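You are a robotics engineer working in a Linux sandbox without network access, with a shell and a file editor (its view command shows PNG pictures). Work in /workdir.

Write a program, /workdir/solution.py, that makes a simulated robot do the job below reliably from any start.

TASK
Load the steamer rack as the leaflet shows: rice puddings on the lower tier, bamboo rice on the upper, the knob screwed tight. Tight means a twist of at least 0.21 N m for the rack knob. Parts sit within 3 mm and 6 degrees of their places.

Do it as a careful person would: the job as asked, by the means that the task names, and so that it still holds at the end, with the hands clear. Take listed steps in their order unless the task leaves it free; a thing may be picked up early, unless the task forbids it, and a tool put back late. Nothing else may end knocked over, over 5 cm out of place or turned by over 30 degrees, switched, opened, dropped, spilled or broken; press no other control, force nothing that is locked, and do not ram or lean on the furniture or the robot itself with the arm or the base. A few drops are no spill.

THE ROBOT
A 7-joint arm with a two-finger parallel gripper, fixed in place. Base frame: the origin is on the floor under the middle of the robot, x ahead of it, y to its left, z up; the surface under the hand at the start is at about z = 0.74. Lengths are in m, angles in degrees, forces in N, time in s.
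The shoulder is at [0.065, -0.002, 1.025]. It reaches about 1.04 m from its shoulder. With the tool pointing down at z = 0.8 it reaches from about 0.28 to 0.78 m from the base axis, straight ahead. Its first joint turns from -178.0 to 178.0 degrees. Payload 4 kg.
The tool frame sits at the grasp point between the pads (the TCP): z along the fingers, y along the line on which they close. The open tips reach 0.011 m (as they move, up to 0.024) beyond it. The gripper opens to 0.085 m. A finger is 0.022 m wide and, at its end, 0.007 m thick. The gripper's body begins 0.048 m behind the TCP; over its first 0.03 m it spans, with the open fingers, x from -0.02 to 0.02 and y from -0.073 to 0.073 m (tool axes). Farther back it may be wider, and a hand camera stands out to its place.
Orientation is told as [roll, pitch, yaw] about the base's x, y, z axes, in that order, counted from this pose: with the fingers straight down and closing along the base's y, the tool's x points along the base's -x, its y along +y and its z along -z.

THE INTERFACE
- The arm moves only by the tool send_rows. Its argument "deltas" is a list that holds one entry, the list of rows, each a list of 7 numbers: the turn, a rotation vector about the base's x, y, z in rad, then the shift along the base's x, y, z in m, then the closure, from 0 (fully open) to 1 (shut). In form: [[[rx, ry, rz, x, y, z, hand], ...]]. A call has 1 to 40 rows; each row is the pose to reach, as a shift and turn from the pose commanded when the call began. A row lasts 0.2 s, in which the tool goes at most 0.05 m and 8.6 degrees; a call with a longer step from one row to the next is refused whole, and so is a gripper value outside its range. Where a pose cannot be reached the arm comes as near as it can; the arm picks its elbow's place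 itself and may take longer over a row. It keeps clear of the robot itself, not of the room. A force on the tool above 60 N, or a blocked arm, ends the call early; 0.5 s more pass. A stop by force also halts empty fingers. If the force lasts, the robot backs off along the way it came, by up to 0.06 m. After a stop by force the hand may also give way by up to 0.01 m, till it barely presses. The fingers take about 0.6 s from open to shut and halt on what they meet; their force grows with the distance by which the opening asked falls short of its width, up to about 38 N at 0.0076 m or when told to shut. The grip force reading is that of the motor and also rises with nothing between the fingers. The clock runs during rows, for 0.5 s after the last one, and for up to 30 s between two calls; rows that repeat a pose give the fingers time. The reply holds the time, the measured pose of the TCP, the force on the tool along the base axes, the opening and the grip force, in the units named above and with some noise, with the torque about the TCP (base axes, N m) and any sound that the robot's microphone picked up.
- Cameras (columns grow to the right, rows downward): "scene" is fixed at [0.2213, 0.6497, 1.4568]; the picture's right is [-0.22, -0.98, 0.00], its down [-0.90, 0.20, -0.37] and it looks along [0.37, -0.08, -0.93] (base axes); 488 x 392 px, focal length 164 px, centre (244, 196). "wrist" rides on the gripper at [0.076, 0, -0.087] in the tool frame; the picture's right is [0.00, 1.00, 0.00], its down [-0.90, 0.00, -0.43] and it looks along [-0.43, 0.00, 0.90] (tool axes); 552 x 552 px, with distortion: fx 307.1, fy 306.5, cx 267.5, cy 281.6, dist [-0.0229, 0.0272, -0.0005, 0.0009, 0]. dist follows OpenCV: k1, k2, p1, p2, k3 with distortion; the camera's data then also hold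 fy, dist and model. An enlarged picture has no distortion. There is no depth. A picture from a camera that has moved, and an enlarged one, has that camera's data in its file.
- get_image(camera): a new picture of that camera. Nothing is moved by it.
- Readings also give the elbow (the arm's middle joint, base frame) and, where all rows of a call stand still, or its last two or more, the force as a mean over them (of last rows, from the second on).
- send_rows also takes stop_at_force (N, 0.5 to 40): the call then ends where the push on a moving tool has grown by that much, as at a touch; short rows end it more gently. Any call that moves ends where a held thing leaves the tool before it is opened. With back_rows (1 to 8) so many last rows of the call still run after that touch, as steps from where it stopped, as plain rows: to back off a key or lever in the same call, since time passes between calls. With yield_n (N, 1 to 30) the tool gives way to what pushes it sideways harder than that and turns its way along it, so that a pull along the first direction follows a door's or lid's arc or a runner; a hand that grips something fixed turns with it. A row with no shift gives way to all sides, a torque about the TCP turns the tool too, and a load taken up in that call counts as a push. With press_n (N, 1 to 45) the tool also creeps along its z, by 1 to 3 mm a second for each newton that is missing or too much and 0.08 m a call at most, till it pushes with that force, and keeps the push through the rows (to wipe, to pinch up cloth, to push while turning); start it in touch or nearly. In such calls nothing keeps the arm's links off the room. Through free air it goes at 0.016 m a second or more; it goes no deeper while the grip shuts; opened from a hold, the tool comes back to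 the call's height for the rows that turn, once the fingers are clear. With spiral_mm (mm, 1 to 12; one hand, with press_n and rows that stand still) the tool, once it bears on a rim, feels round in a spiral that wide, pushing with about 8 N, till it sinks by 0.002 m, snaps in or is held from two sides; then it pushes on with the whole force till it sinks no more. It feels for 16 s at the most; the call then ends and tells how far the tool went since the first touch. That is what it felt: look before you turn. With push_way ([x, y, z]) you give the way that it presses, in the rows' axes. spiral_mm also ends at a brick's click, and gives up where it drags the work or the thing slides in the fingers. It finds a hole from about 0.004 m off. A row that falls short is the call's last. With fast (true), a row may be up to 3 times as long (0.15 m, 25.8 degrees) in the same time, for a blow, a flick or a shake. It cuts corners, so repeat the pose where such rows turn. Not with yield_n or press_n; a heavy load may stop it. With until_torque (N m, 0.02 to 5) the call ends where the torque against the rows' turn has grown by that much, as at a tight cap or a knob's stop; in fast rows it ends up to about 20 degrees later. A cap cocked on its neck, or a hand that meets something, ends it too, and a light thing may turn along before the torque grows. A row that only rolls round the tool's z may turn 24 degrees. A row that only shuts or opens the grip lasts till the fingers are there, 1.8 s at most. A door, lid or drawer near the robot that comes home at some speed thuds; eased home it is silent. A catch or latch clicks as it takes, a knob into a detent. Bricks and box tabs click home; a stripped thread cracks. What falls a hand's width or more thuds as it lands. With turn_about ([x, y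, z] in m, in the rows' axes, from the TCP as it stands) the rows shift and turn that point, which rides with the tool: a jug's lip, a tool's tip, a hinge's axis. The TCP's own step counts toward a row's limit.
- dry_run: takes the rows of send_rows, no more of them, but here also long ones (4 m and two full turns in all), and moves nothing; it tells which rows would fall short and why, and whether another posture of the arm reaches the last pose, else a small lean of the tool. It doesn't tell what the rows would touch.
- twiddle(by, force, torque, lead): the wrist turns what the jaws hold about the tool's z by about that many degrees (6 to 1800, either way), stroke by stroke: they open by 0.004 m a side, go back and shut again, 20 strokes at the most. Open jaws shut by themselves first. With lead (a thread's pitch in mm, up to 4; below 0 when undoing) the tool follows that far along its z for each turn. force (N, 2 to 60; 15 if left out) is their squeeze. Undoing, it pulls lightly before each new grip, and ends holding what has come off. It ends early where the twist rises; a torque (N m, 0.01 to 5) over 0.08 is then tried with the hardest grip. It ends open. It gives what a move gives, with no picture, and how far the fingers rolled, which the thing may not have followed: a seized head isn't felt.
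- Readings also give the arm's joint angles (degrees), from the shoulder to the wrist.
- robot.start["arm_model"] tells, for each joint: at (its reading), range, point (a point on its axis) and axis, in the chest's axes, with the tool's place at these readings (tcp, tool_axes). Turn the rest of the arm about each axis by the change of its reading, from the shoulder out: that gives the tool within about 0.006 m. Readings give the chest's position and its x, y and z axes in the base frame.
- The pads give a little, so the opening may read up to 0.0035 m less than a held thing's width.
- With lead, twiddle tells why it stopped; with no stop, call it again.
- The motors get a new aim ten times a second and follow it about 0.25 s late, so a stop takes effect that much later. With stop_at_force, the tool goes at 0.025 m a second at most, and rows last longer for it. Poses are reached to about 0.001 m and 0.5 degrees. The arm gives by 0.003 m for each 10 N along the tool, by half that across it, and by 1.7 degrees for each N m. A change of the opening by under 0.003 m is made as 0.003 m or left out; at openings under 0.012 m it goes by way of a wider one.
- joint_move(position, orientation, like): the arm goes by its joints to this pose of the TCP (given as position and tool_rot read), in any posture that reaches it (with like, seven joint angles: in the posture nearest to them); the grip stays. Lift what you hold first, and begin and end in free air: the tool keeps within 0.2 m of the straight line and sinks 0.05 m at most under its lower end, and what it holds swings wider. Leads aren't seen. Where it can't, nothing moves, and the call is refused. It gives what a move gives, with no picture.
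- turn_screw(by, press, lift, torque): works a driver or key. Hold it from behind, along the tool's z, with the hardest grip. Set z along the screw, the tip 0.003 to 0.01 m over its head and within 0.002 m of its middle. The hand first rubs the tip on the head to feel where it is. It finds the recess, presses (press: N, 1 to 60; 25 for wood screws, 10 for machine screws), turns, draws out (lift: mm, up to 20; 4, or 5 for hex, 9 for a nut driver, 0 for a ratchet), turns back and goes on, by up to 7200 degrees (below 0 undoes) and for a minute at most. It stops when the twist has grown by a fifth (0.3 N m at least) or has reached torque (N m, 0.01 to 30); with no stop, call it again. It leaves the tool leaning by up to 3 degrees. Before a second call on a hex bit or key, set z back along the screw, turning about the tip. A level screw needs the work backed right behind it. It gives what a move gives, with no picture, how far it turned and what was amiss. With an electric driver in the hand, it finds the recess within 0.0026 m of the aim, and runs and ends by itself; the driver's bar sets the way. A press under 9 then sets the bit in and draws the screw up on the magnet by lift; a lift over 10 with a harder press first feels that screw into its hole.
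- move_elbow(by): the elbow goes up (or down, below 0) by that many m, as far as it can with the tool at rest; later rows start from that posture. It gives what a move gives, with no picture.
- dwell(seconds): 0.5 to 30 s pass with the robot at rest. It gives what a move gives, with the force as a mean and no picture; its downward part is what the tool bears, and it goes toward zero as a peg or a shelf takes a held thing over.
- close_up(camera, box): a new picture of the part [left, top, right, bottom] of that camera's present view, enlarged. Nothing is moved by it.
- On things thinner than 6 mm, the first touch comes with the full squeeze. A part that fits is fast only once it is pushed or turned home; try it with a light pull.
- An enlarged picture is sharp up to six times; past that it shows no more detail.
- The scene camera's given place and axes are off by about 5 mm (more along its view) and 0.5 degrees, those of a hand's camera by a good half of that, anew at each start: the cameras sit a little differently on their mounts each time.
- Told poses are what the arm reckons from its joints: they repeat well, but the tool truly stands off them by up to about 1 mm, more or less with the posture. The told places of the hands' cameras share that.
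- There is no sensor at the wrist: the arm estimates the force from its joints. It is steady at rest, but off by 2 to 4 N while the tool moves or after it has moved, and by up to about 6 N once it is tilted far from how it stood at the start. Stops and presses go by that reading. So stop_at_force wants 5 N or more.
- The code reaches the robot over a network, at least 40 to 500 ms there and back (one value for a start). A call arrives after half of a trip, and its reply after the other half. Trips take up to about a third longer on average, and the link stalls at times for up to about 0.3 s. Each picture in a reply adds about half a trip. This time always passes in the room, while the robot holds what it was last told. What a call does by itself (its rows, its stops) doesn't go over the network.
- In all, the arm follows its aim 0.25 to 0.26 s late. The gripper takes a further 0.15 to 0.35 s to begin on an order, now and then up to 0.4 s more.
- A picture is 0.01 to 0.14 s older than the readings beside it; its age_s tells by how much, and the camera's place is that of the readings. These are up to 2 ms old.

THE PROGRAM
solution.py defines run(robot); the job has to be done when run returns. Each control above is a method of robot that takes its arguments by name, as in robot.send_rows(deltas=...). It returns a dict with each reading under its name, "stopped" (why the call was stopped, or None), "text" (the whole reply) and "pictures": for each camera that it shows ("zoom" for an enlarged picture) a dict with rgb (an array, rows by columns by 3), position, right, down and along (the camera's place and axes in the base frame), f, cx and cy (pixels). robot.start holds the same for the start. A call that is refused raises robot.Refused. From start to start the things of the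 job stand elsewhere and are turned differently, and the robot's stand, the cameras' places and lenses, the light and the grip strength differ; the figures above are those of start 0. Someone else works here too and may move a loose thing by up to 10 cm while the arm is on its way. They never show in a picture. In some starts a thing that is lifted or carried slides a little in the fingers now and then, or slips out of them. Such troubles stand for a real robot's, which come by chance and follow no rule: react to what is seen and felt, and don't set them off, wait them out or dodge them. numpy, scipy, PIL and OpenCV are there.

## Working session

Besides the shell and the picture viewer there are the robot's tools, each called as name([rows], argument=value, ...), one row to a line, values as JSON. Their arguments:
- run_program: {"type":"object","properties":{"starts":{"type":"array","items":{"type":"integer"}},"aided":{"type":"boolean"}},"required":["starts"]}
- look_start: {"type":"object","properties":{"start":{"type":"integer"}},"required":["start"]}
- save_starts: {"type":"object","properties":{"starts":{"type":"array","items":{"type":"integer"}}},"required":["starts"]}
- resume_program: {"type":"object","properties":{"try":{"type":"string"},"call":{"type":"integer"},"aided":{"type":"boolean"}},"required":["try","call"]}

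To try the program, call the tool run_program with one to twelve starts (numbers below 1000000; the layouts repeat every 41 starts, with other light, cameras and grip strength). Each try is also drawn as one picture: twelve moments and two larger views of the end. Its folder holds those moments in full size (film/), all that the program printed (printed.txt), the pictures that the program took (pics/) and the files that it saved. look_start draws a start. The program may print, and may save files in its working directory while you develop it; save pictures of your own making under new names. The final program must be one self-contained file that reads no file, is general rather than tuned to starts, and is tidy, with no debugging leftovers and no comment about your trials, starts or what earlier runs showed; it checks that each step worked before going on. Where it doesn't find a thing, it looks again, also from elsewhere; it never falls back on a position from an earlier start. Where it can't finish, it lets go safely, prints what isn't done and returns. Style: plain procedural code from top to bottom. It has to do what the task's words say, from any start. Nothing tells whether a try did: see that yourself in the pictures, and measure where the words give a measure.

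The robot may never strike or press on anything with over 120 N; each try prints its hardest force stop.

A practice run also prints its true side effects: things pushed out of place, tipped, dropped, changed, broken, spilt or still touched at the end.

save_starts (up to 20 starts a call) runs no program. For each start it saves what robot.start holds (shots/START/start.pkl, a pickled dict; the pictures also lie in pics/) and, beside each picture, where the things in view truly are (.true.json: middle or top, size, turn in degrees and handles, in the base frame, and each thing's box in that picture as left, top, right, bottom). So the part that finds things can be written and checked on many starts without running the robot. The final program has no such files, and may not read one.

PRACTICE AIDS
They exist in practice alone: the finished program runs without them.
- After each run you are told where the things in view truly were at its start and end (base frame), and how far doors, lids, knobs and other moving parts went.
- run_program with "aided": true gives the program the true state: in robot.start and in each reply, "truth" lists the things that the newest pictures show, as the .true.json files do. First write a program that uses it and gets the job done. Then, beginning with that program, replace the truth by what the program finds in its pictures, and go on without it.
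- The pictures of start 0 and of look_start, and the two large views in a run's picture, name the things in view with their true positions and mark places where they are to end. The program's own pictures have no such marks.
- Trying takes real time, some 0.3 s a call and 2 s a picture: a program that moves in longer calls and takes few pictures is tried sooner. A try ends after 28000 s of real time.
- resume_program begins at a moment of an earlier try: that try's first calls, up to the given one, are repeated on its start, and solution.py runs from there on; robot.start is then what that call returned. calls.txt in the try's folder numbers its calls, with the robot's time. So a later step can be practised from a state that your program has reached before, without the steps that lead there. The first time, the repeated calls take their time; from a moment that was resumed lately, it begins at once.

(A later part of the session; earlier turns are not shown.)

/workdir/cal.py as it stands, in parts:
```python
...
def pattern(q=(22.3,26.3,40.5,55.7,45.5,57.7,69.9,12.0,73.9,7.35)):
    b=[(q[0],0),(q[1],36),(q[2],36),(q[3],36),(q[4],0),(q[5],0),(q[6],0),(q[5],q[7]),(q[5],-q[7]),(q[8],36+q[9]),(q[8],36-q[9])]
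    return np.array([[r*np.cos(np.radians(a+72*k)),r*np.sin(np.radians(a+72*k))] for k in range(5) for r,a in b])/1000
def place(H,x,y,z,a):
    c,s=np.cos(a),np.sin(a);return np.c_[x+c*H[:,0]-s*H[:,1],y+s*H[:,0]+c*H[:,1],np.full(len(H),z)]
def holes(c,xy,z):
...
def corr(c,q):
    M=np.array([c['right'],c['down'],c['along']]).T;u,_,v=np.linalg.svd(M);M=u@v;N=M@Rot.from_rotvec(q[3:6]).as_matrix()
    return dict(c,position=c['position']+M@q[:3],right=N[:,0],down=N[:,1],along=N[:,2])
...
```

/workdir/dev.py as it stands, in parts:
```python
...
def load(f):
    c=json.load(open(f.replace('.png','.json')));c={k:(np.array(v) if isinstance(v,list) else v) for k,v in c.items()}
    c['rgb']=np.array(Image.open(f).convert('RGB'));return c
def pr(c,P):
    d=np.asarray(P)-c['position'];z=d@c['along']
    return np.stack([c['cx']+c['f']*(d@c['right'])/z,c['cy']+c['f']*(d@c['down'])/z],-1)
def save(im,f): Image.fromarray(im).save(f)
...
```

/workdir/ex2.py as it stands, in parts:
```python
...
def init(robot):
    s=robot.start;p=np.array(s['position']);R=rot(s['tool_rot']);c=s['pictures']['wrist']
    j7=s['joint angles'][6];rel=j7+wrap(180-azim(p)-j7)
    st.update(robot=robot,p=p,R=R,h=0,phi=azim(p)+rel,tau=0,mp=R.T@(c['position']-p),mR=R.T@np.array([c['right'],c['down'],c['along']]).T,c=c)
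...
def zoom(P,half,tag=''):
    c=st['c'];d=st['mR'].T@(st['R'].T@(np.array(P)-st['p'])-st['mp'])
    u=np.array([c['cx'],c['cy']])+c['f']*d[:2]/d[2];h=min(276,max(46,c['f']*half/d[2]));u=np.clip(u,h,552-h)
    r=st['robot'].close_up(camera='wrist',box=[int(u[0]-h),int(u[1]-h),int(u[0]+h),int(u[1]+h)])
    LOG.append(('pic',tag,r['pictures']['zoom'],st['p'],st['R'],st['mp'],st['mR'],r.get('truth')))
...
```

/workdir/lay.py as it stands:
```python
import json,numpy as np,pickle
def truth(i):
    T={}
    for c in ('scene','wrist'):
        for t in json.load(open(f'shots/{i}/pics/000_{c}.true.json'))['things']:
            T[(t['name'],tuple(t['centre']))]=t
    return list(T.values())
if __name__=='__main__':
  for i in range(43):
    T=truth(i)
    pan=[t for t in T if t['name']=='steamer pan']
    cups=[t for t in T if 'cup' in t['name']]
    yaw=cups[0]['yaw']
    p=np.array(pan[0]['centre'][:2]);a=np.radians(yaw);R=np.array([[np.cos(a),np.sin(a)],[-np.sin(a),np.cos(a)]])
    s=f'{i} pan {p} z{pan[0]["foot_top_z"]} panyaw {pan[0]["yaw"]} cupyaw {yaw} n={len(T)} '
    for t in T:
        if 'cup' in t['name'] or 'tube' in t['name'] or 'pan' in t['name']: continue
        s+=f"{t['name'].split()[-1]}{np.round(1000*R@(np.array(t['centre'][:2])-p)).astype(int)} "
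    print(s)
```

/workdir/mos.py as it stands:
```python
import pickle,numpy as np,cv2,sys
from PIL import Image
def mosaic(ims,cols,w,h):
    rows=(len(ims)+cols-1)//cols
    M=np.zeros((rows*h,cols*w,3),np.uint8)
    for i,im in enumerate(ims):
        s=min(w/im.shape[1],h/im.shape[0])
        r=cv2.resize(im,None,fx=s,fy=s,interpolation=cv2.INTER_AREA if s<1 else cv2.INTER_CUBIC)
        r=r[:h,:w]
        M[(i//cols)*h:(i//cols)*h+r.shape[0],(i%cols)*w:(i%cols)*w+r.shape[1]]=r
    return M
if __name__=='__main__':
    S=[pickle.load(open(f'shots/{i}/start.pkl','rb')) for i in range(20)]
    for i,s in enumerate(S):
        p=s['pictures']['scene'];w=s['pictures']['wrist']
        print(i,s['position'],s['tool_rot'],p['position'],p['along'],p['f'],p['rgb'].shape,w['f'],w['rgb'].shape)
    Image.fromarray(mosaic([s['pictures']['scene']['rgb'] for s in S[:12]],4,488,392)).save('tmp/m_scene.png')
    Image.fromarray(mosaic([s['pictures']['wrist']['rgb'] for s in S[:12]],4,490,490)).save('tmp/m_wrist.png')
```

```bash
cd /workdir; cat > cal2.py <<'E'
from cal import *
fs=sorted(glob.glob('runs/010_start6/pics/*zoom.png'));C=[load(f) for f in fs[:17]]
xy=np.array([0.191,0.476]);O=[holes(c,xy,0.742) for c in C]
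H=pattern((22,26,40,55,45,57,69,12.09,73,7.35))
def res(q,idx):
    P=place(H,*q[6:10]);r=[]
    for i in idx:
        c=corr(C[i],q);o=O[i][0];Pk=P[o[:,0].astype(int)]
        if len(q)>10:c['f']=c['f']*(1+q[10])
        r.append(((pr(c,Pk)-o[:,1:3])*((Pk-c['position'])@c['along'])[:,None]/c['f']*1000).ravel())
    return r
x0=np.r_[np.zeros(6),xy,0.742,O[0][1]];idx=[i for i in range(17) if i!=13]
for x in (x0,np.r_[x0,0]):
    s=least_squares(lambda q:np.concatenate(res(q,idx)),x,x_scale='jac')
    print(np.round(s.x[:3]*1000,2),np.round(np.degrees(s.x[3:6]),3),s.x[6:])
    if len(x)==10: pickle.dump(s.x,open('tmp/cal6.pkl','wb'));q6=s.x
for i in idx:
    t=least_squares(lambda d:np.concatenate(res(np.r_[q6[:6],q6[6:10]+d],[i])),np.zeros(4),x_scale='jac')
    print(i,np.round(t.x[:3]*1000,2),round(np.degrees(t.x[3]),2),round(t.fun.std(),3),C[i]['age_s'])
E
python3 cal2.py
```

```text
[-0.23  5.82 -3.7 ] [0.155 0.213 0.026] [0.18971392 0.47542099 0.74235284 0.17549232]
[-0.23  5.8  -3.63] [0.152 0.213 0.026] [ 1.89713846e-01  4.75420802e-01  7.42352852e-01  1.75491478e-01
 -3.22464193e-04]
0 [0.29 0.25 0.28] 0.11 0.044 0.079
1 [-0.22 -0.31  0.1 ] -0.01 0.044 0.087
2 [0.02 0.04 0.31] -0.0 0.043 0.075
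3 [ 0.05 -0.14 -0.1 ] 0.04 0.054 0.096
4 [-0.09 -0.24 -0.22] 0.01 0.054 0.074
5 [-0.63  0.32 -0.58] -0.04 0.062 0.1
6 [0.22 0.31 0.01] 0.06 0.063 0.068
7 [-0.26 -0.07  0.24] -0.11 0.052 0.1
8 [0.3  0.54 0.17] -0.05 0.049 0.1
9 [ 0.13 -0.03 -0.28] -0.07 0.043 0.095
10 [-0.18  0.17  0.06] -0.06 0.052 0.074
11 [0.02 0.39 0.17] 0.17 0.051 0.095
12 [-0.45 -0.13  0.19] 0.09 0.051 0.082
14 [ 0.26 -0.69  0.19] -0.08 0.045 0.093
15 [-0.09 -0.01 -0.21] 0.01 0.056 0.073
16 [-0.24 -0.03 -0.45] -0.07 0.092 0.092
```

```bash
cd /workdir; cat > meas.py <<'E'
from cal import *
fs=sorted(glob.glob('runs/010_start6/pics/*zoom.png'));q6=pickle.load(open('tmp/cal6.pkl','rb'))
C=[corr(load(f),q6) for f in fs]
def draw(i,xy,circ,box=None):
    c=C[i];im=(255*(c['rgb']/255.)**0.7).astype(np.uint8);k=2
    im=cv2.resize(im,None,fx=k,fy=k,interpolation=cv2.INTER_CUBIC)
    a=np.radians(np.arange(0,360,6))
    for r,z in circ:
        for u in pr(c,np.c_[xy[0]+r/1000*np.cos(a),xy[1]+r/1000*np.sin(a),np.full(len(a),0.74+z/1000)]):
            cv2.circle(im,tuple(np.round(u*k-0.5).astype(int)),2,(255,0,0),-1)
    return im
def fit(idx,xy,r,z,w=(1.5,1,0.6,0.4)):
    x=np.array([*xy,0.74+z/1000,r/1000]);a=np.radians(np.arange(0,360,3))
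    ring=lambda x,dr=0:np.c_[x[0]+(x[3]+dr)*np.cos(a),x[1]+(x[3]+dr)*np.sin(a),np.full(len(a),x[2])]
    for ww in w:
        obs=[]
        for i in idx:
            c=C[i];u=pr(c,ring(x));t=np.roll(u,-1,0)-np.roll(u,1,0);n=t[:,::-1]*[1,-1]/np.linalg.norm(t,axis=1)[:,None]
            k=c['f']/((x[:3]-c['position'])@c['along'])/1000;s=np.linspace(-ww,ww,41)*k
            U=(u[:,None]+n[:,None]*s[:,None]-0.5).astype(np.float32)
            I=cv2.remap(cv2.GaussianBlur(c['rgb'].astype(np.float32),(0,0),0.7),U[...,0],U[...,1],cv2.INTER_CUBIC)
            g=np.linalg.norm(np.gradient(I,axis=1),axis=2);j=g.argmax(1);ok=(j>0)&(j<40)&(g.max(1)>0.3*np.median(g.max(1)))
            obs.append((c,u+n*s[j][:,None],n,ok,k))
        f=lambda x:np.concatenate([(((pr(c,ring(x))-e)*n).sum(1)/k)[ok] for c,e,n,ok,k in obs])
        S=least_squares(f,x,loss='cauchy',f_scale=0.2,x_scale=1e-3);x=S.x
    print(idx,np.round(x[:2],4),'z %.2f r %.2f'%((x[2]-0.74)*1000,x[3]*1000),'inl %.2f'%np.mean(np.abs(S.fun)<0.3),len(S.fun))
    return x
if __name__=='__main__':
    T=q6[6:8]
    print('hub');fit([0,1,2,3,12,13,16],T,11,28);fit([0,1,2,3,12,13,16],T,5.8,28)
    print('plate');fit([0,1,2,3,8,9],T,83,2)
    S=T+0.057*np.array([np.cos(q6[9]),np.sin(q6[9])]);print(S)
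    print('ring');fit([0,1,2,3,8,12,13,16],S,24.5,8,(0.8,0.6,0.4));fit([0,1,2,3,8,12,13,16],S,23,8,(0.8,0.6,0.4))
    print('pan');P=fit([17,19,21,23,26],[0.402,0.4365],91,24)[:2];fit([17,19,21,23,26],P,88,24);fit([17,19,21,23,26],P,11,26);fit([20,22,24,27],P,2,206,(1,.6,.4))
    print('hood');Hd=fit([28,29,30,31,32],[0.032,0.6095],88,2,(3,2,1,.5))[:2];fit([28,29,30,31,32],Hd,11,34);fit([28,29,30,31,32],Hd,5.8,34)
    print('spacer');Sp=fit([33,34,35,36,37],[0.143,0.3535],11,40)[:2];fit([33,34,35,36,37],Sp,7.5,40)
    print('cup');Cu=fit([43,44,45,46],[0.402,0.1995],24,46)[:2];fit([43,44,45,46],Cu,21.5,46)
    print('tube');Tu=fit([47,48,49,50],[0.459,0.1405],20.5,56)[:2];fit([47,48,49,50],Tu,16.5,56)
    print('knob');K=fit([38,39,40,41],[0.2445,0.3355],12,24,(3,2,1,.5))[:2]
    ims=[draw(13,S,[(24.5,8),(23,8),(23,2)]),draw(26,P,[(91,24),(88,24),(82,3),(11,26),(11,3)]),draw(27,P,[(2,206),(3,205),(3,190),(5,188)]),draw(30,Hd,[(88,2),(11,34),(11,12)]),draw(44,Cu,[(24,46),(20,4),(21.5,41),(8.5,45)]),draw(48,Tu,[(20.5,56),(20.5,4)]),draw(39,K,[(12,24),(15,20),(15,7),(9,0)]),draw(35,Sp,[(11,40),(11,0),(5.8,38)])]
    save(mosaic(ims,4,490,490),'tmp/b.png')
E
python3 meas.py
```

```text
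hub
[0, 1, 2, 3, 12, 13, 16] [0.1899 0.4754] z 27.52 r 11.09 inl 0.83 678
[0, 1, 2, 3, 12, 13, 16] [0.1896 0.4753] z 27.06 r 5.55 inl 0.88 748
plate
[0, 1, 2, 3, 8, 9] [0.1899 0.4754] z 2.54 r 83.84 inl 0.89 487
[0.24583844 0.48537278]
ring
[0, 1, 2, 3, 8, 12, 13, 16] [0.2453 0.4858] z 9.22 r 23.75 inl 0.84 695
[0, 1, 2, 3, 8, 12, 13, 16] [0.2459 0.4853] z 9.31 r 23.08 inl 0.87 815
pan
[17, 19, 21, 23, 26] [0.4026 0.4355] z 20.43 r 91.08 inl 0.72 377
[17, 19, 21, 23, 26] [0.4025 0.4354] z 19.73 r 88.06 inl 0.73 373
[17, 19, 21, 23, 26] [0.4027 0.4351] z 26.27 r 12.16 inl 0.69 327
[20, 22, 24, 27] [0.402 0.436] z 205.29 r 2.06 inl 0.88 399
hood
[28, 29, 30, 31, 32] [0.0319 0.6087] z 2.28 r 87.75 inl 0.69 413
[28, 29, 30, 31, 32] [0.0316 0.6088] z 33.69 r 11.01 inl 0.82 458
[28, 29, 30, 31, 32] [0.0317 0.6087] z 33.68 r 5.46 inl 0.80 544
spacer
[33, 34, 35, 36, 37] [0.1423 0.3522] z 39.95 r 10.98 inl 0.93 502
[33, 34, 35, 36, 37] [0.1423 0.3522] z 39.98 r 7.58 inl 0.93 549
cup
[43, 44, 45, 46] [0.4015 0.1986] z 44.98 r 24.41 inl 0.93 465
[43, 44, 45, 46] [0.4015 0.1986] z 45.00 r 21.84 inl 0.93 471
tube
[47, 48, 49, 50] [0.4586 0.1394] z 54.98 r 20.41 inl 0.92 436
[47, 48, 49, 50] [0.4586 0.1395] z 54.94 r 16.33 inl 0.93 426
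knob
[38, 39, 40, 41] [0.2413 0.335 ] z 24.43 r 11.92 inl 0.90 397
```

View /workdir/tmp/b.png

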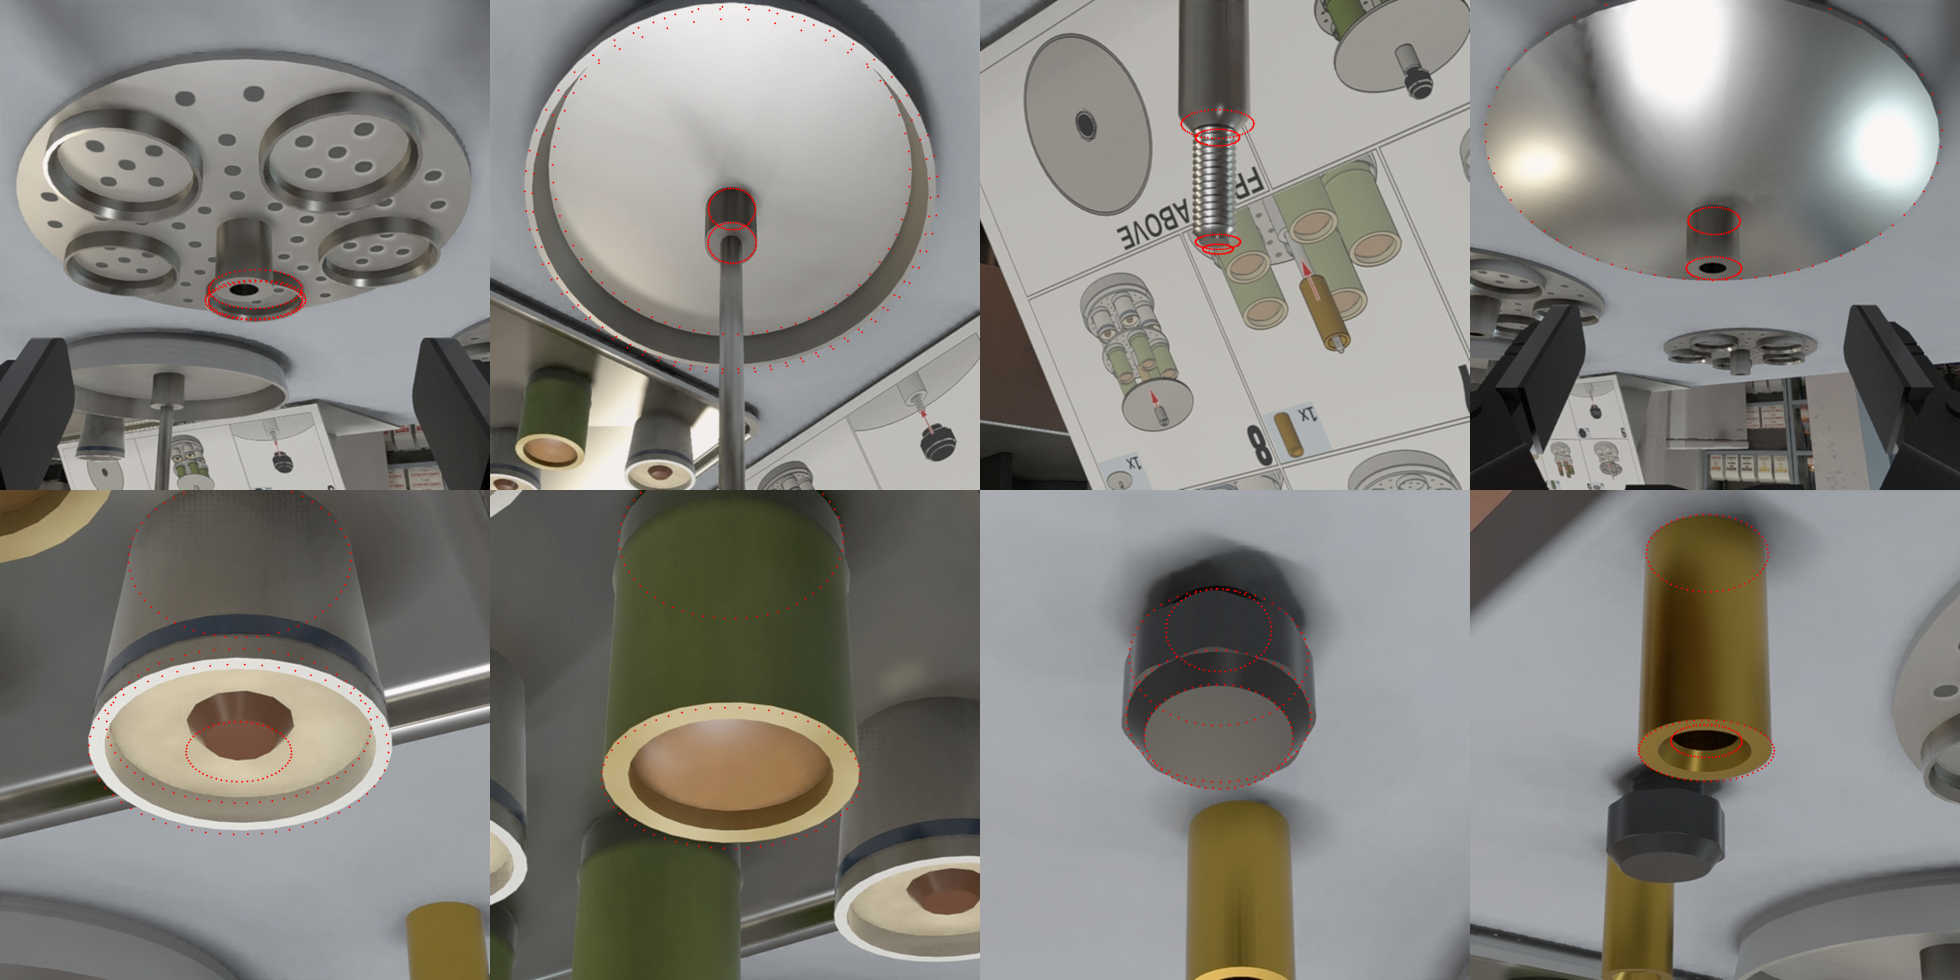

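```bash
cd /workdir
python3 - <<'E'
from dev import *
import pickle
from lay import truth
ims=[]
for i in range(41):
    s=pickle.load(open(f'shots/{i}/start.pkl','rb'));T=truth(i);p=np.array([t for t in T if 'pan' in t['name']][0]['centre'])
    a=np.radians(-45 if p[1]>0.25 else -90);ex=np.array([np.cos(a),np.sin(a)]);ey=np.array([-np.sin(a),np.cos(a)])
    X,Y=np.meshgrid(np.arange(-0.56,0.42,0.0035),np.arange(0.38,-0.38,-0.0035))
    P=np.dstack([p[:2]+X[...,None]*ex+Y[...,None]*ey,np.full_like(X,0.74)]);c=s['pictures']['scene']
    u=pr(c,P).astype(np.float32)-0.5;im=cv2.remap(c['rgb'],u[...,0],u[...,1],cv2.INTER_CUBIC);cv2.putText(im,str(i),(3,210),0,0.7,(255,0,255),2);ims.append(im)
save(mosaic(ims,7,280,218),'tmp/b.png')
E
```

```text
(no output)
```

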